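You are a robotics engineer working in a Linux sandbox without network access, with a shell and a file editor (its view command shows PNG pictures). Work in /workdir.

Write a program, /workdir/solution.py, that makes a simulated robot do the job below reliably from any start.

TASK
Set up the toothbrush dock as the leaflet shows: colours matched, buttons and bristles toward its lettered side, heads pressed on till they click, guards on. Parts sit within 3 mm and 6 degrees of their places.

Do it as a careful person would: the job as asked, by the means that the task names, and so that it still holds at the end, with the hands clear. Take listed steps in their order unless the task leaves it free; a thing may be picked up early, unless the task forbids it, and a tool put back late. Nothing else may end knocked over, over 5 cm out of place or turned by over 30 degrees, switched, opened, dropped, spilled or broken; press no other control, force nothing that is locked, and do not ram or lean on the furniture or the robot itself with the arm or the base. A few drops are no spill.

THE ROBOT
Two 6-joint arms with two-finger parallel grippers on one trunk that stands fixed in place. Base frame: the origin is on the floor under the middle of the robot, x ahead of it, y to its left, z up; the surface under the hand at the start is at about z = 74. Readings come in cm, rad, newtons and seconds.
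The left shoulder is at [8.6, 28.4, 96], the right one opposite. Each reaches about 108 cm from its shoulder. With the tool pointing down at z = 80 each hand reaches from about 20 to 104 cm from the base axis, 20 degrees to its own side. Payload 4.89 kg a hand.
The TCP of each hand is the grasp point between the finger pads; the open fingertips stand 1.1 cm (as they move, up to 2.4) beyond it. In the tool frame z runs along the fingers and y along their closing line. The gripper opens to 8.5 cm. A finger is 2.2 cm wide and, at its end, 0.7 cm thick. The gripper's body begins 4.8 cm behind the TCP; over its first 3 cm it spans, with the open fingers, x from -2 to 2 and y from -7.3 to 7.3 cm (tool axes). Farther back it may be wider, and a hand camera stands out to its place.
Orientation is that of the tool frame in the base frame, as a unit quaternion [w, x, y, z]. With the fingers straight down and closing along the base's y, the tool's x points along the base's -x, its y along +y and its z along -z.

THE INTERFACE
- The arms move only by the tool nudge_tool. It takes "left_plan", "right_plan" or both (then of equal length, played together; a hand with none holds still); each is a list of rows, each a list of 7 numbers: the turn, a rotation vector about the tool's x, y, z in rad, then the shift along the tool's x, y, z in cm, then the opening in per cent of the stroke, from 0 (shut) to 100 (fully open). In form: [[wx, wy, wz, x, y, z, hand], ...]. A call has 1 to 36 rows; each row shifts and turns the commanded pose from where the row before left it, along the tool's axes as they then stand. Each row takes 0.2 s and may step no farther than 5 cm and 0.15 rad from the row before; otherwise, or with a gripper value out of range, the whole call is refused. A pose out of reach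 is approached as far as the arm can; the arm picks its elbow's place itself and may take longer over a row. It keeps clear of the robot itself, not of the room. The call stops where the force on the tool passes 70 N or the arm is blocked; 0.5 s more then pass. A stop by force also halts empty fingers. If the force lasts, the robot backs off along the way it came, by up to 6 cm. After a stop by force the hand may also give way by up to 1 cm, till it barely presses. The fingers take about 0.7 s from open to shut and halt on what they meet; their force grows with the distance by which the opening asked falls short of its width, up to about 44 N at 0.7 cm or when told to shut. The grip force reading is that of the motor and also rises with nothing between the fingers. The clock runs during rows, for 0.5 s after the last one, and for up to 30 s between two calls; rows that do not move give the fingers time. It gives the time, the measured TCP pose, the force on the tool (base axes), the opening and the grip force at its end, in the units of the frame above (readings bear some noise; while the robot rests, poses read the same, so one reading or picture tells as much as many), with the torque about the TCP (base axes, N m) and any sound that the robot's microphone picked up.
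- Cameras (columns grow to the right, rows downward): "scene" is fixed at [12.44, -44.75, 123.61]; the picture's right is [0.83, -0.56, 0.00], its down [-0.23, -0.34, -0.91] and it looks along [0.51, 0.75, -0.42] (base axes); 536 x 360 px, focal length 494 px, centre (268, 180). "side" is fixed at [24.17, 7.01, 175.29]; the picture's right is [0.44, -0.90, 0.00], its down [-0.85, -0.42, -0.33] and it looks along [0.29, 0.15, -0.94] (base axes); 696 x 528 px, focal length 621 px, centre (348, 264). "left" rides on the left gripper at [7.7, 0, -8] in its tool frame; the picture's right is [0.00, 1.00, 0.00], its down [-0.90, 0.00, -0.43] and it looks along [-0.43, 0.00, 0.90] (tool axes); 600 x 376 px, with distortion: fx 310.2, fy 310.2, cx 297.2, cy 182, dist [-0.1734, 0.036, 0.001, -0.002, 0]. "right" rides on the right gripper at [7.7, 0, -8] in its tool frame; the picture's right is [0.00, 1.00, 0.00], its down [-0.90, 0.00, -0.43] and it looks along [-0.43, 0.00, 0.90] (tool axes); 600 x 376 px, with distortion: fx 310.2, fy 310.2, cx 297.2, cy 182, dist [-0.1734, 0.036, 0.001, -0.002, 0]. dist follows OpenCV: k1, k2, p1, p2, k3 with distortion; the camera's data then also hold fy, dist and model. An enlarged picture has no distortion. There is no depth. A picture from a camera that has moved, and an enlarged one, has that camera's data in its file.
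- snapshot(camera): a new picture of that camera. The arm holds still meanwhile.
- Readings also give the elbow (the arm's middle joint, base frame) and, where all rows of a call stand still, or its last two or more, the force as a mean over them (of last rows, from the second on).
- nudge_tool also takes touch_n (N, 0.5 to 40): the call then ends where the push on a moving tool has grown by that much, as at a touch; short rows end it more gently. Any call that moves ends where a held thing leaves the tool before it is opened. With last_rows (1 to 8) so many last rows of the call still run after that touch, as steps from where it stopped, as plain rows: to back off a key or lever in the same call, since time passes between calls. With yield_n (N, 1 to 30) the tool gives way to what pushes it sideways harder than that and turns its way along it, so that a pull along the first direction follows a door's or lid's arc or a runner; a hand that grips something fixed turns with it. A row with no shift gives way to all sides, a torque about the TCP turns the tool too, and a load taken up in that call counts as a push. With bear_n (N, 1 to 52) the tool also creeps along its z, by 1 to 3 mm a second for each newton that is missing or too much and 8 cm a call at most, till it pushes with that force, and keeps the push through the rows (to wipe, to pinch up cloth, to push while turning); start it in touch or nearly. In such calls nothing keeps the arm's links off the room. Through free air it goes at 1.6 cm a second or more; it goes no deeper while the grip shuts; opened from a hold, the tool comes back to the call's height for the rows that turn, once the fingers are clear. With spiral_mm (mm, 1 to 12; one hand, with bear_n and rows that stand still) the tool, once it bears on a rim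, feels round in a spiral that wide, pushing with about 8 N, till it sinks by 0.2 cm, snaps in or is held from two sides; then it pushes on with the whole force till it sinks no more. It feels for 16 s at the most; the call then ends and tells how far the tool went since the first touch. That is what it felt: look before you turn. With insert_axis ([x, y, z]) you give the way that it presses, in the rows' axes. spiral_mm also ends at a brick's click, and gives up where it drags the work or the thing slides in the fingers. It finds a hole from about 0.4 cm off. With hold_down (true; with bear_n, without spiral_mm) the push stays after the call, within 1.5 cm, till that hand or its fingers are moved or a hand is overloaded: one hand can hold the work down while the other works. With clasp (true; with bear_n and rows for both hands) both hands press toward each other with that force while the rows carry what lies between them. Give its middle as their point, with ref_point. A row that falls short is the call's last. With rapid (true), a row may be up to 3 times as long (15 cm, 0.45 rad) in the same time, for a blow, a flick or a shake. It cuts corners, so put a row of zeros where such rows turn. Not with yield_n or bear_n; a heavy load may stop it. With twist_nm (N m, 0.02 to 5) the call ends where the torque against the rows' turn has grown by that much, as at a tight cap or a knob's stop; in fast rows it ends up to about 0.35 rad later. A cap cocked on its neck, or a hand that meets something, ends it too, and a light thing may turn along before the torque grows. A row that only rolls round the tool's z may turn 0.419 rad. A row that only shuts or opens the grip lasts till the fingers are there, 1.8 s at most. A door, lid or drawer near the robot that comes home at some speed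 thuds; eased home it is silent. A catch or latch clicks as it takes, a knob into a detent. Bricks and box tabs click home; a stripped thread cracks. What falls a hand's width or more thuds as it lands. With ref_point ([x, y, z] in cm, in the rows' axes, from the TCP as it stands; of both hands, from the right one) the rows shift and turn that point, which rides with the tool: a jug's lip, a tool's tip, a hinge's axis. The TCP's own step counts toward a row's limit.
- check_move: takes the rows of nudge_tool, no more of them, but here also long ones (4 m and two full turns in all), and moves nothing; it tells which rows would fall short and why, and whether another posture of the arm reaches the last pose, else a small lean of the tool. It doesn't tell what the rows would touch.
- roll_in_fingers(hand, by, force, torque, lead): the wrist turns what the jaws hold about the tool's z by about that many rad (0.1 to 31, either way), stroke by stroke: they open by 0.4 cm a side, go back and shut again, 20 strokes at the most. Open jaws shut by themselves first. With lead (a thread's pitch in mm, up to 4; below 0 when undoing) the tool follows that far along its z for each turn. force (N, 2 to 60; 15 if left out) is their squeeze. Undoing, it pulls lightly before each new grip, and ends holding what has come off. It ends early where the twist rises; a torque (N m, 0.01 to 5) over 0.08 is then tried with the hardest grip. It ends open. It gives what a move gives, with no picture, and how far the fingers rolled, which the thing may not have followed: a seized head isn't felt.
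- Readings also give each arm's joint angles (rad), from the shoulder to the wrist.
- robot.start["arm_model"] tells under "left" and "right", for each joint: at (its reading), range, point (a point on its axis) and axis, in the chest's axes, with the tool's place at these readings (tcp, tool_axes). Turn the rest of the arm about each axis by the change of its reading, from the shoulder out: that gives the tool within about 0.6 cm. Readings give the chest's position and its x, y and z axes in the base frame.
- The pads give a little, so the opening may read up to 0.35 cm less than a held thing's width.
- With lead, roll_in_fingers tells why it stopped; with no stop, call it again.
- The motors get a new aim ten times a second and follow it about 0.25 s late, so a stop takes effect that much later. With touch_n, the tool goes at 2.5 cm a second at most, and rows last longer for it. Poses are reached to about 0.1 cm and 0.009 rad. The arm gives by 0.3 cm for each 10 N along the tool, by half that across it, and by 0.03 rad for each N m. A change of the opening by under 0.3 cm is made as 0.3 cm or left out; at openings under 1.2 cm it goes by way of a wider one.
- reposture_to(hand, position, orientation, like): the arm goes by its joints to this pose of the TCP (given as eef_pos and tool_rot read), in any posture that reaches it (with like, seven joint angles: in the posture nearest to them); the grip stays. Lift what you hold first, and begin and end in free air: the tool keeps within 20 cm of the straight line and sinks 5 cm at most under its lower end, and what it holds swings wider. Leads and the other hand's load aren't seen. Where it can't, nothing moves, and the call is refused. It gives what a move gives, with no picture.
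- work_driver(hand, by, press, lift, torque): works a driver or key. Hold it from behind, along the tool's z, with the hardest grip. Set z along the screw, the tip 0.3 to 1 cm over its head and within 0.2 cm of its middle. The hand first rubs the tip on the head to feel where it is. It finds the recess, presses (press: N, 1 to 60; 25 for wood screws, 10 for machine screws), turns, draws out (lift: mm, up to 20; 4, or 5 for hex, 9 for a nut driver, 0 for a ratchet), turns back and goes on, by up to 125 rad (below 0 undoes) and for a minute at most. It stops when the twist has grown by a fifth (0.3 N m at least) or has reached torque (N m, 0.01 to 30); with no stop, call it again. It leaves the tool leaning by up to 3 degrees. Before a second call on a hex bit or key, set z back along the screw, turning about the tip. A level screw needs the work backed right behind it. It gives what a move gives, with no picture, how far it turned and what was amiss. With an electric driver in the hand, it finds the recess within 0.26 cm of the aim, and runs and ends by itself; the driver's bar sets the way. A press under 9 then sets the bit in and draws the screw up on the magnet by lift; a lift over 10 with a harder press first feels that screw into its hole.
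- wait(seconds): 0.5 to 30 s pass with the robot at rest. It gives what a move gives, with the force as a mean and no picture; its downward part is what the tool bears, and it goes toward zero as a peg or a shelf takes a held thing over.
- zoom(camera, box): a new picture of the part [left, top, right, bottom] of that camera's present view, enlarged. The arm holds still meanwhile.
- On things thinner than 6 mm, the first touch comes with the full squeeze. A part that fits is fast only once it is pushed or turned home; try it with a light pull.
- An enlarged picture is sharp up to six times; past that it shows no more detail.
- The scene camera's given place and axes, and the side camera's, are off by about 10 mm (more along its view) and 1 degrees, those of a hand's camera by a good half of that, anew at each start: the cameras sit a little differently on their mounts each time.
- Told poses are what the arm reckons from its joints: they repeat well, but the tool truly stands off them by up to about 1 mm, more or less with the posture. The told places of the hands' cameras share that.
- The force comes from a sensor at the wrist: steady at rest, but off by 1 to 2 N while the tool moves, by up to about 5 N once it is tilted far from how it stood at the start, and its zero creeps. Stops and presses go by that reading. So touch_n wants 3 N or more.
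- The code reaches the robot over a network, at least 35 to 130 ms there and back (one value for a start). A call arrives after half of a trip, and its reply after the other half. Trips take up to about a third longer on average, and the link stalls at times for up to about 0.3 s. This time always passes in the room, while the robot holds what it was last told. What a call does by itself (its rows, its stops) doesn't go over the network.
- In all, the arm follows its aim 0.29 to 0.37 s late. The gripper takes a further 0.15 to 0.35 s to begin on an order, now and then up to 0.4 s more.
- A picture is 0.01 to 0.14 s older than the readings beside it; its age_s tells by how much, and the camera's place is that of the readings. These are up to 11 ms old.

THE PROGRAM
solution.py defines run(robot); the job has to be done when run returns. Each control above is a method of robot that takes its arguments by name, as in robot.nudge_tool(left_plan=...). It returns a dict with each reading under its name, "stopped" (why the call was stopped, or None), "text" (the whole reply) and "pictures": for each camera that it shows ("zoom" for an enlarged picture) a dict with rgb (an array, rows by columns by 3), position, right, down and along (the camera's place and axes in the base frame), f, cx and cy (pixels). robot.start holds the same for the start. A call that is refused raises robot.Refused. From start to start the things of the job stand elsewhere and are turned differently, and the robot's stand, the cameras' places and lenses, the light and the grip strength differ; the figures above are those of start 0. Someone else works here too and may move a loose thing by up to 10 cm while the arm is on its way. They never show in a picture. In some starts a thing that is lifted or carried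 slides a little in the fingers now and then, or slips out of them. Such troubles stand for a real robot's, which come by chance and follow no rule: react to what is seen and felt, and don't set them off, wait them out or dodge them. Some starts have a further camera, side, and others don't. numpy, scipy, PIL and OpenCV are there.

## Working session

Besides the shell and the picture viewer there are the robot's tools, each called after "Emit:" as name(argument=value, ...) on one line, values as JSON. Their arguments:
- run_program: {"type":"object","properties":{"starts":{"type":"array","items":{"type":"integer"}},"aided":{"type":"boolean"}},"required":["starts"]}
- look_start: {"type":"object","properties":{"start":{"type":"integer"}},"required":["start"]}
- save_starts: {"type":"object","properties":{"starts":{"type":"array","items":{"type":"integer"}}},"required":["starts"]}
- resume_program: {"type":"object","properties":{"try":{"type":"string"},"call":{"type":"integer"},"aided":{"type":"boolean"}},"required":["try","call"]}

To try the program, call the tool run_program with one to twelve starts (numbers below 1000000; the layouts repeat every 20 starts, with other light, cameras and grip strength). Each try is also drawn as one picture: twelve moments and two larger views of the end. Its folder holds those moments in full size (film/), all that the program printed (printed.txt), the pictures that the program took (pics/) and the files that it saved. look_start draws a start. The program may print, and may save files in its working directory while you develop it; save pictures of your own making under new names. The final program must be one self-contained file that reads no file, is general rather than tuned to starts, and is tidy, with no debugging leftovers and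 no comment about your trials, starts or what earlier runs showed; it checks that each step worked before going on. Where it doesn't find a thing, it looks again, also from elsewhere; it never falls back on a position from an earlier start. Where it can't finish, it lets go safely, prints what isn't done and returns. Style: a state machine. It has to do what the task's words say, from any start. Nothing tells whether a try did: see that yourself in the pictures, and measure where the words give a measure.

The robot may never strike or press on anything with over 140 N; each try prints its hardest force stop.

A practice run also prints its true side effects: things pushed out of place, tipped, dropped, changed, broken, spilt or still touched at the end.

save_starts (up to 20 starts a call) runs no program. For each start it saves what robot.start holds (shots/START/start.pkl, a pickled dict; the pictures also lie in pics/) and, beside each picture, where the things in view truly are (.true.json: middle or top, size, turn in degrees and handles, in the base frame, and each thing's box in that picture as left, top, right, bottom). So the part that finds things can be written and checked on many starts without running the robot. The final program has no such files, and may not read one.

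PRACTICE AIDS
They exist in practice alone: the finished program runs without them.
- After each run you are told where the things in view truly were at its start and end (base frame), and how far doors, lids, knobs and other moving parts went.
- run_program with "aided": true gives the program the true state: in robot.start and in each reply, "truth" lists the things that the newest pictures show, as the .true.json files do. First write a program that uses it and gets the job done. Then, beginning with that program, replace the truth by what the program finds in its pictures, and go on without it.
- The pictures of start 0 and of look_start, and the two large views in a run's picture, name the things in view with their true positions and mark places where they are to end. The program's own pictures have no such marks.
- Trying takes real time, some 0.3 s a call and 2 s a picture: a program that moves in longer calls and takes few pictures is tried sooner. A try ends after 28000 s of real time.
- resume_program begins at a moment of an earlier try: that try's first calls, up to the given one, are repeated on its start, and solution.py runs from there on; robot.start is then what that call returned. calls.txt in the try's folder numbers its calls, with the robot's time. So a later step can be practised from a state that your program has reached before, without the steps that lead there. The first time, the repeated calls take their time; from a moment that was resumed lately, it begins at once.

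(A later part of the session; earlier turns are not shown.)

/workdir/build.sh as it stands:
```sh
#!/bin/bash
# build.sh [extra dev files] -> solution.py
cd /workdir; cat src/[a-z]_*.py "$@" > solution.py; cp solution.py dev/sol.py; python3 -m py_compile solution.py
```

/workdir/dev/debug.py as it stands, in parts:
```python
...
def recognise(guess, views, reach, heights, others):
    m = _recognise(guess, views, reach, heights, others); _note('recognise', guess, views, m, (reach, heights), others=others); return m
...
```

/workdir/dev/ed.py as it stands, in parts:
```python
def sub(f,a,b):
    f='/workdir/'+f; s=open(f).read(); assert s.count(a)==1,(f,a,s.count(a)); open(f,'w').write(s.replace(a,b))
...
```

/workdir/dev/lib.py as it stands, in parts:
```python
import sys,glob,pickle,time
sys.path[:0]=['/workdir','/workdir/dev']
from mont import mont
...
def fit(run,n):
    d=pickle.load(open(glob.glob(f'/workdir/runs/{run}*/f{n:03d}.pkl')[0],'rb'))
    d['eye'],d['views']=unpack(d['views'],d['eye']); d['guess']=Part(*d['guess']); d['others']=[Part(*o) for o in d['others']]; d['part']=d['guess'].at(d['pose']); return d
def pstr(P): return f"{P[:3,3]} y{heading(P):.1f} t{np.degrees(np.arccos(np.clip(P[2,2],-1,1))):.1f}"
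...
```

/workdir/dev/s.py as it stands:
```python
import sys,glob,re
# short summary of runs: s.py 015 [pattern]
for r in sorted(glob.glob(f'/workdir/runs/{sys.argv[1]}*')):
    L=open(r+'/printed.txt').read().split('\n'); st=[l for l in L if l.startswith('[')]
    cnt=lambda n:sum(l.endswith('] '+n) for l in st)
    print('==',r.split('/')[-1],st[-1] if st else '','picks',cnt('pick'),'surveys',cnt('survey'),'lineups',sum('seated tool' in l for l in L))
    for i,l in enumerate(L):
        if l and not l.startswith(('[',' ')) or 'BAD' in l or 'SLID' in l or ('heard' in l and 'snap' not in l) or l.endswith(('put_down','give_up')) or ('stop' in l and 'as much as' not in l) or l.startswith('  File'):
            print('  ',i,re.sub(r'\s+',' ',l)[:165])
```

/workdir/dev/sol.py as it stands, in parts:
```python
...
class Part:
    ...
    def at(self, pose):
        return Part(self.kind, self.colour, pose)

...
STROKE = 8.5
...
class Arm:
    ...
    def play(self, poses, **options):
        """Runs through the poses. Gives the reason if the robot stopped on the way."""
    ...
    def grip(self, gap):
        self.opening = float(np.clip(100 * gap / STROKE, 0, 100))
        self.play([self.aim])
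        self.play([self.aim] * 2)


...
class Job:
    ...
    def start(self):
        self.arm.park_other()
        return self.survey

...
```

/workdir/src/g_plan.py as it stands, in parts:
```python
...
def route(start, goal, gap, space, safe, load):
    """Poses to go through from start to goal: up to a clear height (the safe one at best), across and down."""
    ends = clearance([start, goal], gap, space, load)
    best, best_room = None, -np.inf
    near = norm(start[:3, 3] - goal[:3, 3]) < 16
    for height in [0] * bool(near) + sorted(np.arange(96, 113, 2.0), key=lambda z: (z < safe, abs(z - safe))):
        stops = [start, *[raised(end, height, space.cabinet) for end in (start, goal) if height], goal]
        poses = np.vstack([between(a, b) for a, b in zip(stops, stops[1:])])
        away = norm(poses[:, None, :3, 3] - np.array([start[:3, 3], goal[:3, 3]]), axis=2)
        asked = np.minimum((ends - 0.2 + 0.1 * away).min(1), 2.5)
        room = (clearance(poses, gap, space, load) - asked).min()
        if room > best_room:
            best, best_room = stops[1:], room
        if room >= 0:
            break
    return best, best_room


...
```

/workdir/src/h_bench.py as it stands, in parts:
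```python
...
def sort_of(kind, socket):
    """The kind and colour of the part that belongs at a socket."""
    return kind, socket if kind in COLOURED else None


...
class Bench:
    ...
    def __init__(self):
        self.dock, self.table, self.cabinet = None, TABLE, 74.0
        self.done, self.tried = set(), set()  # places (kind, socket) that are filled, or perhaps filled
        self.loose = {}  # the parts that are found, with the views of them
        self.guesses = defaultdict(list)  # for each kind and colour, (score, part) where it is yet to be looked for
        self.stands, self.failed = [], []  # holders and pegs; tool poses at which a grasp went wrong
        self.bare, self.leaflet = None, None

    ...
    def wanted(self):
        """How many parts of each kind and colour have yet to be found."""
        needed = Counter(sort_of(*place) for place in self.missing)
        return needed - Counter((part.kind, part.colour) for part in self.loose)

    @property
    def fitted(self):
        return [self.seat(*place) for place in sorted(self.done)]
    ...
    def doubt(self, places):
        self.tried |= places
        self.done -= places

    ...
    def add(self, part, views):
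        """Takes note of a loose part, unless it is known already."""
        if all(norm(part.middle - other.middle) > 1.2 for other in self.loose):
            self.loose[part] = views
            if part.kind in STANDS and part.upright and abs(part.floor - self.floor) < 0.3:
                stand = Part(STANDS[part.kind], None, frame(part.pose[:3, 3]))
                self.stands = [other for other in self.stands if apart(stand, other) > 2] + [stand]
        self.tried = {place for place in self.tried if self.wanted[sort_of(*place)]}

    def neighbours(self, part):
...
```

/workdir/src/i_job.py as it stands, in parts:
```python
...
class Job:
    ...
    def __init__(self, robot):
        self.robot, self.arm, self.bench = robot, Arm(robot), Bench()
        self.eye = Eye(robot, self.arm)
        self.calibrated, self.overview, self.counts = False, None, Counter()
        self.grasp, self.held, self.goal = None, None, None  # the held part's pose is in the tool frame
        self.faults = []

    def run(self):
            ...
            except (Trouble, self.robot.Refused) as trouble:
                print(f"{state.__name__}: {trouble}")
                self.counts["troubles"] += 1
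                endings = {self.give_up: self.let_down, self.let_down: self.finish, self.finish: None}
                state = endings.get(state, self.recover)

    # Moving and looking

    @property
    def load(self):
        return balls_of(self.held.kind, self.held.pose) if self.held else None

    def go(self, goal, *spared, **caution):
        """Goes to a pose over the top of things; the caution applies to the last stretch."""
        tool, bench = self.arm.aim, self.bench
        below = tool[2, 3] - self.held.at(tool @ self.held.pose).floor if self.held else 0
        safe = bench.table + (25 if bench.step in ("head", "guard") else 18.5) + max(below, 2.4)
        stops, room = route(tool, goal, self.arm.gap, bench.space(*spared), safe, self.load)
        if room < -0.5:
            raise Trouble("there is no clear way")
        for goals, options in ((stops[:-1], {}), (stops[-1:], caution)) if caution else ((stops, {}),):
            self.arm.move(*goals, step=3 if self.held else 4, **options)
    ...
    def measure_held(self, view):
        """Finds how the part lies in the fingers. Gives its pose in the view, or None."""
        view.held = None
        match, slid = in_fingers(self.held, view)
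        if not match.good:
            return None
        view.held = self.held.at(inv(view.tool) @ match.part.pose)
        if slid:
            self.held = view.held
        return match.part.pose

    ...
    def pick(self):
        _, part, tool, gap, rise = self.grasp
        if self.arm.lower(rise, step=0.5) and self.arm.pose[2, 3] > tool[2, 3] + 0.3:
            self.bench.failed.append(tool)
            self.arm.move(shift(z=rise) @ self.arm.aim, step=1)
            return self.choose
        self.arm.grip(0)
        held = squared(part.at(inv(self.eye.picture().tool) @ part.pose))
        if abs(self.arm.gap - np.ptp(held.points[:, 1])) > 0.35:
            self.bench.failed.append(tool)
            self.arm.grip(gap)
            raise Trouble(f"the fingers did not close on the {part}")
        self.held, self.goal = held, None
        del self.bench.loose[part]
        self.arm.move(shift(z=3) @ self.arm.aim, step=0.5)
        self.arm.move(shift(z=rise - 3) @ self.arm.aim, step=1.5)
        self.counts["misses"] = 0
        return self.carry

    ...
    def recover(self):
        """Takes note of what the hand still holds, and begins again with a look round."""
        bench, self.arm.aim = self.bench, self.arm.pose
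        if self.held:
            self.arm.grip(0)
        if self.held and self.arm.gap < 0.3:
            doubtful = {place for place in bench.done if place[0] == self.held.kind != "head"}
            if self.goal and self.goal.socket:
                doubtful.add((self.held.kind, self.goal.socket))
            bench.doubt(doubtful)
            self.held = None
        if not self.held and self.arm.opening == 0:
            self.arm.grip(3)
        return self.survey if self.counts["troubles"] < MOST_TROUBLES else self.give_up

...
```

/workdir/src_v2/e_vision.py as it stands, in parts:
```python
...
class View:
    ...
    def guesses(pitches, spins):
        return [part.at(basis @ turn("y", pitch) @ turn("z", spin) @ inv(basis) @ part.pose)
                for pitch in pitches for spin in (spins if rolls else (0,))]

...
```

```bash
cd /workdir && cat > /tmp/e4.py <<'E'
exec(open('/workdir/dev/ed.py').read())
import re
H='src/h_bench.py'
sub(H,'''        self.loose = {}  # the parts that are found, with the views of them
''','''        self.loose = {}  # the parts that are found, with the views of them
        self.held = None  # the part in the fingers, with its pose in the tool frame
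''')
sub(H,'for part in self.loose)\n\n    @property\n    def fitted','for part in [*self.loose, self.held] if part)\n\n    @property\n    def fitted')
sub(H,'''        self.tried = {place for place in self.tried if self.wanted[sort_of(*place)]}
''','''        if not self.wanted[part.kind, part.colour]:
            self.guesses[part.kind, part.colour].clear()
            self.tried = {place for place in self.tried if sort_of(*place) != (part.kind, part.colour)}
''')
J='src/i_job.py'
sub(J,'''        self.grasp, self.held, self.goal = None, None, None  # the held part's pose is in the tool frame
        self.faults = []
''','''        self.grasp, self.goal, self.faults = None, None, []
''')
sub(J,'''    @property
    def load(self):''','''    @property
    def held(self):
        return self.bench.held

    @property
    def load(self):''')
s=open('/workdir/'+J).read()
s=s.replace('self.held = ','self.bench.held = ').replace('self.held, self.goal = held, None','self.bench.held, self.goal = held, None')
open('/workdir/'+J,'w').write(s)
sub(J,'''            bench.doubt(doubtful)
            self.bench.held = None''','''            bench.doubt(doubtful)
            bench.held = None''')
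sub('src/g_plan.py','        if room > best_room:','        if room > best_room + 0.3 or room >= 0:')
E
python3 /tmp/e4.py && ./build.sh dev/debug.py && python3 dev/t5.py no 8 5; cat > dev/t15.py <<'E'
exec(open('/workdir/dev/lib.py').read())
# re-run recognise on recorded fits: t15.py RUN n n n
for n in map(int,sys.argv[2:]):
    d=fit(sys.argv[1],n); t=time.time(); m=recognise(d['guess'],d['views'],d['extra'][0],(-0.3,0,0.3) if len(d['extra'][1])==2 else d['extra'][1],d['others'])
    print(n,m.part,pstr(m.part.pose),f'e{m.edges:.2f} ev{m.evidence:.0f} was',pstr(d['pose']),f'{time.time()-t:.1f}s')
E
python3 dev/t15.py 018_start4 1 2 8 33 46 34 38 41; python3 dev/t15.py 018_start5 20 23 29;  python3 dev/t15.py 018_start17 48 51 54
```

```text
8 ha1/L-5 [he carry0.2 z108 in1,0] [he carry0.2 z108 in4,0] gu1/L-5 gu1/L-5 26
5 ha2/L5 [he carry0.2 z108 in2,0] [he carry0.2 z108 in6,0] he3/L-10 [he carry0.2 z108 in6,0] he32/L30>up [he carry0.4 z108 in4,0] gu2/L-10 gu4/L10 [gu carry0.2 z104 in6,0] 24
1 blue handle [77.855 49.724 74.61 ] y-178.8 t0.0 e0.80 ev241 was [77.855 49.724 74.61 ] y-178.8 t0.0 1.4s
2 green handle [77.869 60.918 74.608] y-179.0 t0.0 e0.76 ev232 was [77.869 60.918 74.608] y-179.0 t0.0 1.4s
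8 purple handle [62.051 22.549 75.239] y98.5 t0.0 e0.73 ev218 was [62.051 22.549 75.242] y98.3 t0.0 1.2s
33 orange handle [77.894 44.28  74.773] y178.4 t9.1 e0.73 ev194 was [77.572 42.374 74.567] y153.7 t0.0 1.6s
46 orange handle [77.886 44.306 74.802] y178.2 t9.2 e0.74 ev221 was [77.529 42.316 74.581] y151.0 t0.0 1.5s
34 orange handle [48.291 77.981 74.065] y28.7 t0.0 e-0.10 ev-157 was [47.645 77.162 73.961] y14.3 t0.0 1.3s
38 orange handle [88.578 46.626 75.535] y111.8 t90.0 e0.09 ev-55 was [88.498 46.857 75.404] y114.6 t90.3 1.2s
41 orange handle [78.337 39.858 76.203] y-9.2 t96.2 e0.28 ev-23 was [77.893 40.284 75.966] y-12.9 t91.2 1.1s
20 blue handle [70.159 33.451 74.484] y176.8 t0.0 e0.76 ev224 was [70.164 33.448 74.182] y-75.3 t0.0 1.2s
23 orange handle [69.7   27.862 74.496] y176.7 t0.0 e0.76 ev221 was [69.721 27.862 74.178] y-174.5 t0.0 1.4s
29 orange handle [71.572 10.766 75.119] y-62.2 t0.0 e0.73 ev205 was [71.573 10.765 75.121] y-62.3 t0.0 1.4s
48 orange ring [60.221 21.278 88.801] y-0.0 t0.5 e0.74 ev88 was [60.221 21.278 88.801] y-0.0 t0.5 0.4s
51 purple ring [65.53  42.009 74.693] y-0.0 t0.2 e0.83 ev116 was [65.535 42.021 74.467] y0.0 t0.2 0.3s
54 purple ring [66.322 41.492 74.69 ] y-0.0 t0.5 e0.76 ev105 was [66.321 41.492 74.691] y-0.0 t0.5 0.3s
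```

```bash
cd /workdir && grep -n "left the tool\|heard\|put_down\|cost [2-9][0-9]" runs/01[58]_start*/printed.txt | grep -v snap | cut -c1-200 | head -20; cat > dev/inject.py <<'E'


def HOOK(job):
    seed = int(abs(sum(job.robot.start['left_joint angles'])) * 1000) + int(job.robot.start['pictures']['scene']['rgb'][::50, ::50].sum())
    rng = np.random.default_rng(seed); arm = job.arm; play = arm.play
    plan = {k: (int(rng.integers(4)), rng.uniform(0, 1)) for k in INJECT}; print('   inject plan', plan)
    def hooked(poses, **o):
        import sys
        names = [sys._getframe(i).f_code.co_name for i in (1, 2, 3)]
        h = job.held
        if h and h.kind in plan and names == ['move', 'go', 'carry'] and sum(k == h.kind for k, _ in job.bench.done) >= plan[h.kind][0]:
            share = plan.pop(h.kind)[1]; n = max(int(share * len(poses)), 1)
            play(poses[:n], **o); print('   INJECTED drop of', h, 'at', h.at(arm.pose @ h.pose).middle)
            arm.opening = 100 * (arm.gap + 0.6) / STROKE
            play((list(poses[n:n + 4]) + [poses[-1]] * 4)[:4]); arm.grip(0)
            return 'the held thing left the tool (injected)'
        return play(poses, **o)
    arm.play = hooked
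INJECT = ('handle', 'ring', 'head', 'guard')
E
./build.sh dev/debug.py dev/inject.py
```

```text
runs/015_start17/printed.txt:148:   stop stopped in row 3 (left hand): the held thing left the tool; the commanded p [62.65, 33.31, 81.5] [-0.3, 0.1, -0.5]
runs/015_start17/printed.txt:149:pick: stopped in row 3 (left hand): the held thing left the tool; the commanded pose is now the measured one
runs/015_start17/printed.txt:399:   guard cost 33.2 gap 3.4 tool [53.75  5.46 76.67] y128.6 t20.0 rel [-1.56  0.    1.32]
runs/015_start17/printed.txt:412:   to blue [49.4  16.09 94.9 ] y113.8 t0.0 cost 28.7
runs/015_start17/printed.txt:453:   heard thud [49.66, 15.19, 98.11] [-4.1, 0.9, 1.6]
runs/018_start13/printed.txt:365:   guard cost 38.0 gap 3.7 tool [53.86  3.19 76.48] y179.1 t55.0 rel [0.44 0.   3.35]
runs/018_start13/printed.txt:371:   to None [49.   -2.   74.02] y47.9 t0.0 cost 27.5
runs/018_start13/printed.txt:372:[655 t1466 cpu110] put_down
runs/018_start13/printed.txt:377:   guard cost 54.0 gap 3.4 tool [49.97 -0.95 76.7 ] y48.3 t35.0 rel [-0.9  -0.    1.13]
runs/018_start13/printed.txt:383:   to None [50.17 -2.   75.05] y0.0 t90.0 cost 47.0
runs/018_start13/printed.txt:384:[675 t1519 cpu122] put_down
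runs/018_start13/printed.txt:390:   guard cost 37.7 gap 3.4 tool [47.69 -2.01 76.75] y179.1 t35.0 rel [-1.12 -0.    2.9 ]
runs/018_start13/printed.txt:396:   to None [49.   -2.   74.02] y77.9 t0.0 cost 32.2
runs/018_start13/printed.txt:397:[698 t1573 cpu127] put_down
runs/018_start17/printed.txt:160:   purple ring cost 21.3 gap 3.6 tool [64.87 42.33 77.99] y85.3 t23.7 rel [ 0.89 -0.26  3.22]
runs/018_start17/printed.txt:174:   purple ring cost 23.4 gap 3.6 tool [65.41 43.17 77.77] y67.6 t32.5 rel [ 0.73 -0.34  3.41]
runs/018_start17/printed.txt:201:   purple ring cost 20.4 gap 3.6 tool [65.77 41.64 77.98] y100.3 t23.7 rel [ 0.89 -0.26  3.22]
runs/018_start17/printed.txt:215:   purple ring cost 20.2 gap 3.6 tool [66.12 40.62 78.  ] y-70.3 t23.7 rel [0.44 0.3  3.38]
runs/018_start17/printed.txt:228:   purple ring cost 20.6 gap 3.6 tool [66.11 40.62 78.01] y-70.3 t23.7 rel [0.44 0.3  3.37]
runs/018_start17/printed.txt:255:   purple ring cost 20.0 gap 3.6 tool [66.22 40.58 78.  ] y-70.3 t23.7 rel [0.45 0.3  3.38]
```

Emit:
run_program(starts=[1,2,3,6], aided=true)

```text
start 1: the program ran to its end; ended at 1732 s after 817 calls; force stops 0; side effects: none; picture: runs/019_start1/film.png
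truly, at the start (base frame, cm): toothbrush dock middle [54.1, 24.0, 75.8], turned -180.0 degrees; blue toothbrush handle middle [62.8, 39.7, 82.7], turned -90.0 degrees; blue marker ring middle [52.4, 44.4, 75.0], turned -69.0 degrees; bristle guard middle [54.6, -24.9, 75.7], turned 50.0 degrees; green toothbrush handle middle [62.8, 50.9, 82.7], turned -90.0 degrees; green marker ring middle [58.6, 39.8, 75.0], turned -85.0 degrees; bristle guard middle [53.0, -6.1, 75.7], turned -127.0 degrees; orange toothbrush handle middle [62.8, 34.1, 82.7], turned -90.0 degrees; orange marker ring middle [57.2, 60.9, 74.4], turned -65.0 degrees; bristle guard middle [50.1, -21.4, 75.7], turned 165.0 degrees; purple toothbrush handle middle [62.8, 45.3, 82.7], turned -90.0 degrees; purple marker ring middle [50.4, 38.3, 75.0], turned 175.0 degrees; bristle guard middle [51.1, -10.0, 75.7], turned 162.0 degrees; brush head middle [64.2, -7.2, 78.4], turned -96.0 degrees; brush head middle [63.6, -12.5, 78.4], turned -96.0 degrees; brush head middle [63.1, -17.9, 78.4], turned -96.0 degrees
truly, at the end (base frame, cm): toothbrush dock middle [54.1, 24.0, 75.8], turned -180.0 degrees; blue toothbrush handle middle [63.1, 24.0, 83.3], turned 178.0 degrees; blue marker ring middle [63.1, 23.9, 89.1], turned -90.0 degrees; bristle guard middle [45.1, 24.3, 96.1], turned 0.0 degrees; green toothbrush handle middle [57.1, 24.1, 83.3], turned 178.0 degrees; green marker ring middle [57.1, 24.0, 89.1], turned -72.0 degrees; bristle guard middle [57.1, 24.4, 96.1], turned 180.0 degrees; orange toothbrush handle middle [51.1, 24.0, 83.3], turned 180.0 degrees; orange marker ring middle [51.1, 23.9, 89.1], turned -35.0 degrees; bristle guard middle [63.1, 24.3, 96.2], turned -180.0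 degrees; purple toothbrush handle middle [45.0, 23.9, 83.3], turned -178.0 degrees; purple marker ring middle [45.1, 23.9, 89.1], turned 160.0 degrees; bristle guard middle [51.0, 24.3, 96.2], turned 180.0 degrees; brush head middle [51.1, 24.2, 93.3], turned 180.0 degrees; brush head middle [45.0, 24.2, 93.3], turned -180.0 degrees; brush head middle [63.1, 24.2, 93.3], turned 180.0 degrees
.18 24.31 99.15] y89.8 t0.1 d[ 0.05 -0.01 -0.07] e0.76 ev22 | T[-0.08  0.09  0.07] y90 t0
       in tool [-0.04  0.01 -3.42] y-90.0 t0.3
   #142 measure_seat head [51.14 23.91 89.44] y90.0 t0.0 d[0.04 0.06 0.  ] e0.77 ev72 | T[-0.04  0.09  0.08] y90 t0
   seated tool 98.35520387302475
   stop stopped in row 24 (left hand): the force on the tool changed by as much as  [51.06, 24.3, 98.3] [0.0, -0.3, 1.8]
[793 t1668 cpu161] release
   #143 recognise guard [51.07 24.25 94.97] y90.1 t0.0 d[-0.03  0.01  0.03] e0.76 ev97 | T[-0.07  0.05  0.06] y90 t0
[800 t1677 cpu163] take_stock
[800 t1677 cpu163] review
   #144 review blue handle [63.14 23.87 75.17] y88.3 t0.0 d[0.04 0.02 0.04] e0.88 ev85 | T[-0.04  0.08 -0.  ] y88 t0
   #145 review blue ring [63.16 23.86 88.64] y90.0 t0.0 d[ 0.07 -0.01 -0.  ] e0.57 ev37 | T[-0.06  0.04  0.07] y-180 t180
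   #146 review head [63.16 23.9  89.34] y90.0 t0.0 d[ 0.06  0.04 -0.1 ] e0.44 ev79 | T[-0.06  0.1   0.17] y90 t0
   #147 review guard [63.13 24.21 94.89] y88.8 t0.0 d[ 0.03 -0.04 -0.05] e0.76 ev123 | T[-0.03  0.09  0.13] y-270 t0
   #148 review green handle [57.15 23.93 75.15] y88.4 t0.0 d[0.05 0.08 0.01] e0.86 ev90 | T[-0.05  0.12  0.02] y88 t0
   #149 review green ring [57.18 23.93 88.64] y90.0 t0.0 d[0.09 0.07 0.  ] e0.56 ev41 | T[-0.08  0.07  0.06] y-162 t0
   #150 review head [57.15 23.96 89.41] y90.0 t0.0 d[ 0.05  0.11 -0.03] e0.70 ev96 | T[5.95 0.04 0.11] y90 t0
   #151 review guard [57.18 24.33 94.94] y89.1 t0.0 d[ 0.08  0.09 -0.  ] e0.76 ev119 | T[-0.08  0.07 -0.01] y90 t0
   #152 review orange handle [51.12 23.86 75.2 ] y89.4 t0.0 d[0.02 0.   0.06] e0.83 ev93 | T[-0.02  0.1  -0.03] y90 t0
   #153 review orange ring [51.17 23.84 88.57] y90.0 t0.0 d[ 0.08 -0.02 -0.06] e0.67 ev13 | T[-0.07  0.06  0.13] y-125 t0
   #154 review head [51.15 23.88 89.44] y90.0 t0.0 d[0.05 0.02 0.01] e0.65 ev94 | T[-0.05  0.12  0.07] y90 t0
   #155 review guard [51.06 24.23 94.93] y94.1 t0.0 d[-0.03 -0.01 -0.01] e0.75 ev122 | T[-0.06  0.07  0.1 ] y90 t0
   #156 review purple handle [45.05 23.86 75.24] y91.7 t0.0 d[-0.05  0.02  0.1 ] e0.89 ev114 | T[-0.05 -0.01 -0.07] y-268 t0
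   #157 review purple ring [45.09 23.85 88.65] y90.0 t0.0 d[-0.01 -0.    0.01] e0.44 ev35 | T[0.01 0.05 0.06] y70 t0
   #158 review head [45.08 23.87 89.48] y90.0 t0.0 d[-0.02  0.02  0.04] e0.70 ev104 | T[-0.08  0.13  0.03] y-270 t0
   #159 review guard [45.11 24.25 94.94] y90.7 t0.0 d[0.02 0.01 0.01] e0.74 ev114 | T[-0.01  0.05 -0.02] y-90 t0
[816 t1729 cpu165] finish

start 2: the program ran to its end; ended at 2165 s after 1005 calls; force stops 0; side effects: none; picture: runs/019_start2/film.png
truly, at the start (base frame, cm): toothbrush dock middle [68.0, 19.6, 75.8], turned 138.0 degrees; blue toothbrush handle middle [72.8, 44.7, 82.7], turned -90.0 degrees; blue marker ring middle [68.5, 57.1, 75.0], turned -165.0 degrees; bristle guard middle [58.2, -9.1, 75.7], turned 95.0 degrees; green toothbrush handle middle [72.8, 55.9, 82.7], turned -90.0 degrees; green marker ring middle [67.4, 40.7, 75.0], turned -2.0 degrees; bristle guard middle [64.3, -18.5, 75.7], turned -120.0 degrees; orange toothbrush handle middle [72.8, 39.1, 82.7], turned -90.0 degrees; orange marker ring middle [55.4, 51.8, 74.4], turned 77.0 degrees; bristle guard middle [66.0, -4.7, 75.7], turned 23.0 degrees; purple toothbrush handle middle [72.8, 50.3, 82.7], turned -90.0 degrees; purple marker ring middle [69.0, 51.1, 75.0], turned -80.0 degrees; bristle guard middle [75.6, -4.5, 75.7], turned -74.0 degrees; brush head middle [72.3, -1.8, 78.4], turned -100.0 degrees; brush head middle [71.3, -7.1, 78.4], turned -100.0 degrees; brush head middle [70.4, -12.4, 78.4], turned -100.0 degrees
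truly, at the end (base frame, cm): toothbrush dock middle [68.0, 19.6, 75.8], turned 138.0 degrees; blue toothbrush handle middle [74.7, 13.6, 83.3], turned 138.0 degrees; blue marker ring middle [74.7, 13.5, 89.1], turned 153.0 degrees; bristle guard middle [66.1, 21.8, 96.2], turned 138.0 degrees; green toothbrush handle middle [70.3, 17.6, 83.3], turned 137.0 degrees; green marker ring middle [70.3, 17.6, 89.1], turned -93.0 degrees; bristle guard middle [75.1, 13.9, 96.2], turned -45.0 degrees; orange toothbrush handle middle [65.8, 21.6, 83.3], turned 138.0 degrees; orange marker ring middle [65.9, 21.6, 89.1], turned 64.0 degrees; bristle guard middle [61.5, 25.8, 96.2], turned 138.0 degrees; purple toothbrush handle middle [61.2, 25.6, 83.3], turned 138.0 degrees; purple marker ring middle [61.3, 25.6, 89.1], turned -75.0 degrees; bristle guard middle [70.7, 17.9, 96.1], turned -41.0 degrees; brush head middle [70.4, 17.8, 93.3], turned 138.0 degrees; brush head middle [74.9, 13.7, 93.3], turned 138.0 degrees; brush head middle [66.0, 21.7, 93.3], turned 138.0 degrees
12] y48.4 t0.5 d[-0.    0.01 -0.  ] e0.69 ev38 | T[-0.05 -0.09  0.1 ] y-131 t4
       in tool [ 0.07 -0.14 -3.44] y180.0 t1.7
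   #178 measure_seat head [70.33 17.64 89.49] y48.2 t0.0 d[-0.04  0.02 -0.  ] e0.67 ev67 | T[-0.12 -0.06  0.03] y48 t0
   seated tool 98.42990242243405
   stop stopped in row 25 (left hand): the force on the tool changed by as much as  [70.7, 17.97, 98.36] [0.1, 1.8, 0.5]
[981 t2104 cpu203] release
   #179 recognise guard [70.8  17.99 94.98] y47.8 t0.0 d[ 0.18  0.09 -0.01] e0.76 ev106 | T[-0.1  -0.09 -0.05] y-131 t1
[988 t2114 cpu205] take_stock
[988 t2114 cpu205] review
   #180 review blue handle [74.83 13.63 75.25] y47.8 t0.0 d[-0.01  0.01  0.06] e0.86 ev96 | T[-0.13 -0.06 -0.08] y48 t0
   #181 review blue ring [74.82 13.58 88.65] y48.2 t0.0 d[-0.02 -0.04 -0.04] e0.67 ev20 | T[-0.12 -0.08  0.06] y63 t0
   #182 review head [74.84 13.64 89.53] y48.2 t0.0 d[0.   0.01 0.04] e0.64 ev105 | T[-0.14 -0.15 -0.01] y48 t0
   #183 review guard [75.18 13.92 94.99] y52.2 t0.0 d[0.09 0.02 0.01] e0.77 ev114 | T[-0.08 -0.02  0.03] y-135 t0
   #184 review green handle [70.41 17.65 75.17] y47.2 t0.0 d[ 0.04  0.02 -0.01] e0.83 ev97 | T[-0.11 -0.07 -0.  ] y47 t0
   #185 review green ring [70.45 17.65 88.67] y48.2 t0.0 d[ 0.08  0.03 -0.01] e0.60 ev20 | T[-0.15 -0.05  0.03] y-183 t0
   #186 review head [70.43 17.64 89.47] y48.2 t0.0 d[ 0.06  0.02 -0.02] e0.68 ev105 | T[-0.22 -0.06  0.05] y48 t0
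   #187 review guard [70.82 17.95 94.97] y53.3 t0.0 d[ 0.2   0.05 -0.02] e0.80 ev119 | T[-0.12 -0.05 -0.04] y-131 t1
   #188 review orange handle [65.94 21.64 75.22] y47.8 t0.0 d[0.05 0.02 0.04] e0.82 ev100 | T[-0.14 -0.07 -0.05] y48 t0
   #189 review orange ring [65.96 21.65 88.71] y48.2 t0.0 d[0.07 0.04 0.02] e0.47 ev30 | T[-0.06 -0.05 -0.  ] y-26 t0
   #190 review head [65.95 21.64 89.5 ] y48.2 t0.0 d[0.06 0.03 0.01] e0.58 ev96 | T[-0.14 -0.16  0.02] y48 t0
   #191 review guard [66.24 21.84 94.98] y53.0 t0.0 d[ 0.1  -0.05 -0.01] e0.81 ev121 | T[-0.14 -0.04  0.05] y48 t0
   #192 review purple handle [61.39 25.61 75.18] y47.6 t0.0 d[-0.02 -0.01 -0.  ] e0.85 ev98 | T[-0.19 -0.03 -0.01] y48 t0
   #193 review purple ring [61.43 25.65 88.66] y48.2 t0.0 d[ 0.01  0.04 -0.03] e0.76 ev23 | T[-0.13 -0.05  0.05] y-165 t0
   #194 review head [61.4  25.59 89.46] y48.2 t0.0 d[-0.01 -0.02 -0.02] e0.65 ev95 | T[ 4.4  -4.11  0.05] y48 t0
   #195 review guard [61.66 25.83 94.94] y49.0 t0.0 d[-0.01 -0.07 -0.04] e0.78 ev117 | T[-0.16 -0.03  0.08] y48 t0
[1004 t2162 cpu207] finish

start 3: the program ran to its end; ended at 2889 s after 1109 calls; force stops 0; side effects: none; picture: runs/019_start3/film.png
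truly, at the start (base frame, cm): toothbrush dock middle [62.3, 19.3, 75.8], turned 33.0 degrees; blue toothbrush handle middle [62.2, 44.7, 82.7], turned -87.0 degrees; blue marker ring middle [50.4, 50.1, 75.0], turned -9.0 degrees; bristle guard middle [56.9, -5.1, 75.7], turned 117.0 degrees; green toothbrush handle middle [61.5, 55.9, 82.7], turned -87.0 degrees; green marker ring middle [62.4, 33.9, 74.4], turned 134.0 degrees; bristle guard middle [50.8, 0.6, 75.7], turned 119.0 degrees; orange toothbrush handle middle [62.5, 39.2, 82.7], turned -87.0 degrees; orange marker ring middle [54.9, 52.3, 75.0], turned -46.0 degrees; bristle guard middle [53.1, -11.3, 75.7], turned -84.0 degrees; purple toothbrush handle middle [61.9, 50.3, 82.7], turned -87.0 degrees; purple marker ring middle [50.6, 41.4, 75.0], turned -163.0 degrees; bristle guard middle [53.0, -6.1, 75.7], turned 142.0 degrees; brush head middle [62.1, -1.4, 78.4], turned -90.0 degrees; brush head middle [62.1, -6.8, 78.4], turned -90.0 degrees; brush head middle [62.1, -12.2, 78.4], turned -90.0 degrees
truly, at the end (base frame, cm): toothbrush dock middle [62.3, 19.3, 75.8], turned 33.0 degrees; blue toothbrush handle middle [54.7, 14.4, 83.3], turned 32.0 degrees; blue marker ring middle [50.4, 50.1, 75.0], turned -9.0 degrees; bristle guard middle [56.9, -5.1, 75.7], turned 117.0 degrees; green toothbrush handle middle [59.8, 41.9, 77.1], turned -116.0 degrees; green marker ring middle [62.4, 33.9, 74.4], turned 134.0 degrees; bristle guard middle [50.8, 0.6, 75.7], turned 119.0 degrees; orange toothbrush handle middle [64.8, 21.0, 83.3], turned 31.0 degrees; orange marker ring middle [54.9, 52.3, 75.0], turned -46.0 degrees; bristle guard middle [53.1, -11.3, 75.7], turned -84.0 degrees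; purple toothbrush handle middle [69.9, 24.1, 83.3], turned 32.0 degrees; purple marker ring middle [50.6, 41.4, 75.0], turned -163.0 degrees; bristle guard middle [53.0, -6.1, 75.7], turned 142.0 degrees; brush head middle [62.1, -1.4, 78.4], turned -90.0 degrees; brush head middle [62.1, -6.8, 78.4], turned -90.0 degrees; brush head middle [62.1, -12.2, 78.4], turned -90.0 degrees
 recognise green handle [50.16 41.98 75.96] y-96.0 t90.1 d[ 1.11 -0.38  0.32] e0.43 ev46 | T[1.61 0.47 1.23] y-206 t82
   #193 recognise green handle [49.96 42.03 75.4 ] y81.2 t88.4 d[ 0.97  0.47 -0.  ] e0.37 ev35 BAD | T[ 1.75 -0.37  1.55] y-206 t82
   #194 recognise green handle [51.87 41.62 75.85] y-77.7 t89.1 d[-0.99  1.39  0.37] e0.38 ev34 BAD | T[-0.05 -0.48  1.18] y-206 t82
   #195 recognise green handle [52.35 41.85 74.2 ] y89.1 t0.0 d[-0.44 -1.11  0.01] e0.03 ev-98 BAD | T[ 7.45  0.01 -5.23] y-206 t82
   #196 recognise green handle [60.87 42.39 74.02] y15.7 t0.0 d[-1.09 -1.11 -0.18] e0.04 ev-104 BAD | T[-1.15 -0.49 -5.05] y-206 t82
   #197 recognise green handle [64.35 38.59 75.13] y67.9 t90.0 d[ 0.89  1.51 -0.49] e0.11 ev-36 BAD | T[2.76 0.77 2.04] y-206 t82
   #198 recognise green handle [47.43 37.54 75.86] y-59.9 t89.1 d[1.16 0.26 0.37] e0.13 ev-44 BAD | T[5.39 1.17 1.18] y-206 t82
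   #199 recognise green handle [63.99 48.17 75.26] y159.2 t88.4 d[ 1.31 -0.7  -0.15] e0.09 ev-52 BAD | T[ 1.93 -1.8   1.69] y-206 t82
   #200 recognise green handle [43.17 46.32 75.5 ] y-115.0 t89.1 d[-0.46 -1.06  0.04] e0.02 ev-96 BAD | T[10.36 -0.16  1.51] y-206 t82
   #201 recognise green handle [62.82 32.68 75.46] y22.4 t87.5 d[0.67 1.56 0.15] e0.01 ev-69 BAD | T[-1.1   1.65  1.4 ] y-206 t82
   #202 recognise green handle [64.81 46.7  75.12] y-70.4 t86.9 d[-1.24 -1.08 -0.15] e0.11 ev-35 BAD | T[ 1.64 -1.08  1.69] y-206 t82
   #203 recognise green handle [46.39 35.45 76.06] y-58.5 t91.7 d[1.4  0.82 0.29] e0.08 ev-73 BAD | T[7.34 1.92 1.26] y-206 t82
take_stock: no handle is found
[1108 t2884 cpu313] recover
[1108 t2884 cpu313] give_up
[1108 t2884 cpu313] let_down
[1108 t2884 cpu313] finish
Not done: the guard at the blue socket is not in its place.
Not done: the guard at the green socket is not in its place.
Not done: the guard at the orange socket is not in its place.
Not done: the guard at the purple socket is not in its place.
Not done: the handle at the green socket is not in its place.
Not done: the head at the blue socket is not in its place.
Not done: the head at the green socket is not in its place.
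Not done: the head at the orange socket is not in its place.
Not done: the head at the purple socket is not in its place.
Not done: the ring at the blue socket is not in its place.
Not done: the ring at the green socket is not in its place.
Not done: the ring at the orange socket is not in its place.
Not done: the ring at the purple socket is not in its place.

start 6: the program ran to its end; ended at 1987 s after 887 calls; force stops 0; side effects: none; picture: runs/019_start6/film.png
truly, at the start (base frame, cm): toothbrush dock middle [54.5, 18.6, 75.8], turned -155.0 degrees; blue toothbrush handle middle [57.8, 39.7, 82.7], turned -90.0 degrees; blue marker ring middle [53.1, 31.6, 75.0], turned -14.0 degrees; bristle guard middle [45.4, -17.9, 75.7], turned 76.0 degrees; green toothbrush handle middle [57.8, 50.9, 82.7], turned -90.0 degrees; green marker ring middle [53.3, 41.8, 75.0], turned 106.0 degrees; bristle guard middle [60.5, -14.3, 75.7], turned -166.0 degrees; orange toothbrush handle middle [57.8, 34.1, 82.7], turned -90.0 degrees; orange marker ring middle [50.9, 67.1, 74.4], turned 25.0 degrees; bristle guard middle [51.5, -8.0, 75.7], turned -126.0 degrees; purple toothbrush handle middle [57.8, 45.3, 82.7], turned -90.0 degrees; purple marker ring middle [44.5, 38.9, 75.0], turned -34.0 degrees; bristle guard middle [51.5, -19.3, 75.7], turned -91.0 degrees; brush head middle [57.1, -6.4, 78.4], turned -90.0 degrees; brush head middle [57.1, -11.8, 78.4], turned -90.0 degrees; brush head middle [57.1, -17.2, 78.4], turned -90.0 degrees
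truly, at the end (base frame, cm): toothbrush dock middle [54.5, 18.6, 75.8], turned -155.0 degrees; blue toothbrush handle middle [62.7, 22.4, 83.3], turned -156.0 degrees; blue marker ring middle [62.6, 22.5, 89.1], turned -93.0 degrees; bristle guard middle [45.4, -17.9, 75.7], turned 76.0 degrees; green toothbrush handle middle [57.1, 19.9, 83.3], turned -156.0 degrees; green marker ring middle [57.2, 19.9, 89.1], turned 101.0 degrees; bristle guard middle [60.5, -14.3, 75.7], turned -166.0 degrees; orange toothbrush handle middle [51.7, 17.4, 83.3], turned -157.0 degrees; orange marker ring middle [51.7, 17.4, 89.1], turned -37.0 degrees; bristle guard middle [51.5, -7.8, 75.7], turned -125.0 degrees; purple toothbrush handle middle [46.3, 14.9, 83.3], turned -156.0 degrees; purple marker ring middle [46.4, 14.9, 89.1], turned -55.0 degrees; bristle guard middle [51.5, -19.3, 75.7], turned -91.0 degrees; brush head middle [46.2, 15.1, 93.3], turned -155.0 degrees; brush head middle [51.6, 17.6, 93.3], turned -156.0 degrees; brush head middle [57.1, 20.1, 93.3], turned -155.0 degrees
 t0.0 d[ 0.01 -0.03 -0.  ] e0.93 ev539 | T[-0.09 -0.09  0.06] y-245 t0
[799 t1780 cpu198] check
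[799 t1780 cpu198] take_stock
   #124 recognise head [58.32 -9.37 75.25] y170.1 t85.5 d[ 0.02 -0.   -0.07] e0.72 ev274 | T[-8.38 24.66 17.94] y-245 t0
   #125 recognise head [58.31 -9.37 75.27] y170.4 t85.3 d[ 0.01 -0.01 -0.05] e0.70 ev394 | T[-8.37 24.67 17.91] y-245 t0
[805 t1799 cpu201] choose
choose: no head can be reached
[805 t1799 cpu202] recover
[805 t1799 cpu202] survey
[822 t1831 cpu202] find_dock
   #126 dock_at dock [54.6  18.7  77.54] y114.8 t0.0 d[ 0.01  0.01 -0.  ] e0.95 ev549 | T[-0.1  -0.1   0.06] y-245 t0
[826 t1841 cpu205] check
[826 t1841 cpu205] take_stock
   #127 recognise head [58.33 -9.37 75.25] y-166.1 t85.5 d[ 0.02  0.02 -0.03] e0.67 ev223 | T[-8.39 24.65 17.94] y-245 t0
   #128 recognise head [58.32 -9.36 75.25] y170.2 t85.2 d[ 0.01  0.01 -0.01] e0.67 ev343 | T[-8.39 24.66 17.92] y-245 t0
[832 t1858 cpu208] choose
choose: no head can be reached
[832 t1858 cpu208] recover
[832 t1858 cpu208] survey
[849 t1889 cpu208] find_dock
   #129 dock_at dock [54.57 18.69 77.54] y114.8 t0.0 d[-0.03 -0.01 -0.  ] e0.93 ev537 | T[-0.07 -0.09  0.06] y-245 t0
[853 t1900 cpu211] check
[853 t1900 cpu211] take_stock
   #130 recognise head [58.3  -9.36 75.31] y174.9 t85.9 d[-0.03  0.02  0.01] e0.72 ev273 | T[-8.35 24.64 17.91] y-245 t0
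   #131 recognise head [58.31 -9.36 75.31] y166.8 t85.4 d[-0.02  0.01  0.05] e0.71 ev393 | T[-8.37 24.65 17.88] y-245 t0
[859 t1920 cpu215] choose
choose: no head can be reached
[859 t1920 cpu216] recover
[859 t1920 cpu216] survey
[876 t1950 cpu216] find_dock
   #132 dock_at dock [54.63 18.71 77.54] y114.9 t0.0 d[ 0.06  0.02 -0.  ] e0.94 ev542 | T[-0.13 -0.11  0.06] y-245 t0
[880 t1960 cpu219] check
[880 t1960 cpu219] take_stock
   #133 recognise head [58.32 -9.36 75.28] y174.5 t85.6 d[ 0.02  0.   -0.04] e0.72 ev274 | T[-8.38 24.65 17.92] y-245 t0
   #134 recognise head [58.33 -9.36 75.32] y174.8 t85.9 d[ 0.02 -0.01 -0.02] e0.72 ev403 | T[-8.39 24.66 17.9 ] y-245 t0
[886 t1980 cpu223] choose
choose: no head can be reached
[886 t1980 cpu224] recover
[886 t1980 cpu224] give_up
[886 t1980 cpu224] let_down
[886 t1980 cpu224] finish
Not done: the guard at the blue socket is not in its place.
Not done: the guard at the green socket is not in its place.
Not done: the guard at the orange socket is not in its place.
Not done: the guard at the purple socket is not in its place.
Not done: the head at the blue socket is not in its place.
```

```bash
cd /workdir && for s in 1 2 3 6; do echo == $s; grep -n "INJECT\|inject plan" runs/019_start$s/printed.txt | cut -c1-150; done; python3 dev/s.py 019_start1 | cut -c1-150; python3 dev/s.py 019_start2 | cut -c1-150
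```

```text
== 1
1:   inject plan {'handle': (1, 0.3823048727573386), 'ring': (0, 0.7951176267776655), 'head': (1, 0.07850207921641039), 'guard': (0, 0.215124499837513
38:   INJECTED drop of purple handle at [ 60.59  42.6  102.5 ]
136:   INJECTED drop of blue ring at [59.31 31.39 93.73]
259:   INJECTED drop of head at [64.25 -7.16 89.32]
355:   INJECTED drop of guard at [ 50.22 -21.43  93.96]
== 2
1:   inject plan {'handle': (2, 0.26724775909882836), 'ring': (0, 0.15075199131024264), 'head': (0, 0.24248569296865574), 'guard': (3, 0.0331660650911
55:   INJECTED drop of blue handle at [ 72.98  42.17 102.49]
222:   INJECTED drop of green ring at [66.28 41.24 85.46]
344:   INJECTED drop of head at [ 72.34  -1.78 104.05]
515:   INJECTED drop of guard at [75.62 -4.47 83.42]
== 3
1:   inject plan {'handle': (1, 0.38123269587689745), 'ring': (2, 0.7246759071579282), 'head': (2, 0.42777609351584067), 'guard': (1, 0.56446937134062
38:   INJECTED drop of green handle at [ 60.95  46.14 102.35]
== 6
1:   inject plan {'handle': (1, 0.13141650012937733), 'ring': (3, 0.9815583875429466), 'head': (3, 0.4450656620443416), 'guard': (0, 0.584749535308023
42:   INJECTED drop of purple handle at [57.83 45.41 96.79]
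267:   INJECTED drop of blue ring at [62.8  22.46 93.85]
353:   INJECTED drop of head at [ 58.5  -11.75 103.9 ]
== 019_start1 [816 t1729 cpu165] finish picks 21 surveys 5 lineups 16
   38  heard thud [56.22, 37.27, 105.97] [0.2, 0.9, 0.3]
   39 carry: the held thing left the tool (injected)
   46  #14 recognise purple handle [44.4 24.52 77.19] y-84.6 t0.0 d[-0.73 0.59 2.05] e0.00 ev-129 BAD | T[12.7 -0.46 -2.02] y88 t0
   99 [203 t481 cpu59] put_down
   136  heard thud [63.1, 23.67, 96.06] [-0.2, 0.3, 0.6]
   137 carry: the held thing left the tool (injected)
   143  #45 recognise blue ring [63.05 23.89 88.39] y-0.0 t0.2 d[-0.05 0.01 -0.24] e0.33 ev-4 BAD | T[ -4.35 12.51 -13.79] y-240 t180
   231  #76 recognise head [59.7 28.71 74.73] y-119.8 t0.0 d[-1.88 -1.79 0.49] e0.14 ev-29 BAD | T[ 4.63 -35.66 -0.11] y-186 t0
   259  heard thud [64.45, -7.17, 105.24] [-0.3, -0.3, 0.4]
   260 carry: the held thing left the tool (injected)
   266  #84 recognise head [50.49 23.38 89.31] y105.7 t0.0 d[-0.65 -0.42 -0.13] e0.09 ev-40 BAD | T[-5.47 0.57 0.21] y-270 t0
   355  heard thud [50.74, -21.49, 104.09] [-0.1, -0.2, 1.0]
   356 carry: the held thing left the tool (injected)
   362  #117 recognise guard [62.7 23.55 95.84] y-85.3 t90.0 d[-0.28 0.47 -0.28] e0.06 ev-59 BAD | T[ -9.81 -30.81 -20.14] y-217 t0
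== 019_start2 [1004 t2162 cpu207] finish picks 25 surveys 7 lineups 18
   55  heard thud [73.39, 37.07, 106.0] [0.0, -0.1, 0.0]
   56 carry: the held thing left the tool (injected)
   62  #17 recognise blue handle [74.97 12.9 75.46] y-110.3 t8.6 d[-0.75 -0.76 0.1 ] e0.05 ev-81 BAD | T[-3.79 4.71 -0.12] y47 t0
   81  #27 SLID orange handle [65.89 22.91 79.1 ] y48.2 t6.6 d[-0.09 0.49 -0.26] e0.45 ev37 | T[ 0.07 -0.45 0.29] y46 t3
   84  #29 SLID orange handle [65.87 23.05 79.22] y47.6 t7.8 d[-0. 0.59 -0.32] e0.46 ev34 | T[ 0.11 -0.76 0.6 ] y46 t7
   87  #31 SLID orange handle [65.87 22.54 79.47] y48.3 t4.8 d[-0.01 0.4 -0.01] e0.46 ev22 | T[ 0.11 -0.79 0.57] y48 t15
   90  #33 SLID orange handle [65.76 22.47 79.29] y48.3 t4.6 d[-0.03 0.36 -0.16] e0.43 ev16 | T[ 0.19 -0.95 0.76] y49 t20
   95  #35 held orange handle [65.78 21.41 79.52] y48.0 t0.2 d[ 0.02 -0. -0. ] e0.33 ev-6 BAD | T[ 0.14 -0.63 0.75] y49 t24
   100 [192 t468 cpu63] put_down
   103  #36 recognise orange handle [59.28 73.61 73.8 ] y44.8 t0.0 d[-1.62 0.62 -0.19] e-0.11 ev-146 BAD | T[ 0.9 3.48 -6.53] y-260 t90
   113 [214 t532 cpu66] put_down
   117 [217 t540 cpu67] put_down
   121 [220 t550 cpu67] put_down
   134 [242 t608 cpu72] put_down
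   160 take_stock: no handle is found
   167  #51 recognise orange handle [58.46 85.93 73.55] y13.8 t79.3 d[ 1.25 -0.84 -0.96] e0.33 ev26 BAD | T[-0.36 -1.38 0.62] y-81 t90
   179 [327 t818 cpu96] put_down
   222  heard thud [66.36, 41.26, 96.01] [-0.2, 1.7, 0.7]
   223 carry: the held thing left the tool (injected)
   229  #74 recognise green ring [70.25 17.77 88.67] y0.0 t0.3 d[-0.1 0.15 -0.02] e0.34 ev6 BAD | T[ -3.95 23.33 -14.07] y-107 t0
   240 pick: the fingers did not close on the green ring
   248  #82 recognise green ring [64.79 39.65 76.12] y-148.8 t94.8 d[-1.24 -1.36 1.13] e0.14 ev-33 BAD | T[ 3.27 8.56 -1.08] y-112 t0
   344  heard thud [72.88, 0.3, 108.13] [-0.2, 1.6, -0.1]
   345 carry: the held thing left the tool (injected)
   351  #116 recognise head [75.04 13.51 89.75] y-166.8 t12.9 d[-1.03 -0.29 0.12] e0.12 ev-39 BAD | T[ -1.69 -15.36 -14.99] y-183 t0
   515 carry: the held thing left the tool (injected)
   522  #170 recognise guard [71.63 18.36 95.85] y-30.4 t90.0 d[ 0.47 -0.5 -0.31] e0.24 ev-43 BAD | T[ 4.01 -3.5 0.35] y-135 t0
   536  #175 SLID guard [70.73 17.93 99.15] y47.9 t3.8 d[-0.08 0.11 -0.13] e0.72 ev39 | T[-0.08 -0.18 0.08] y-132 t0
```

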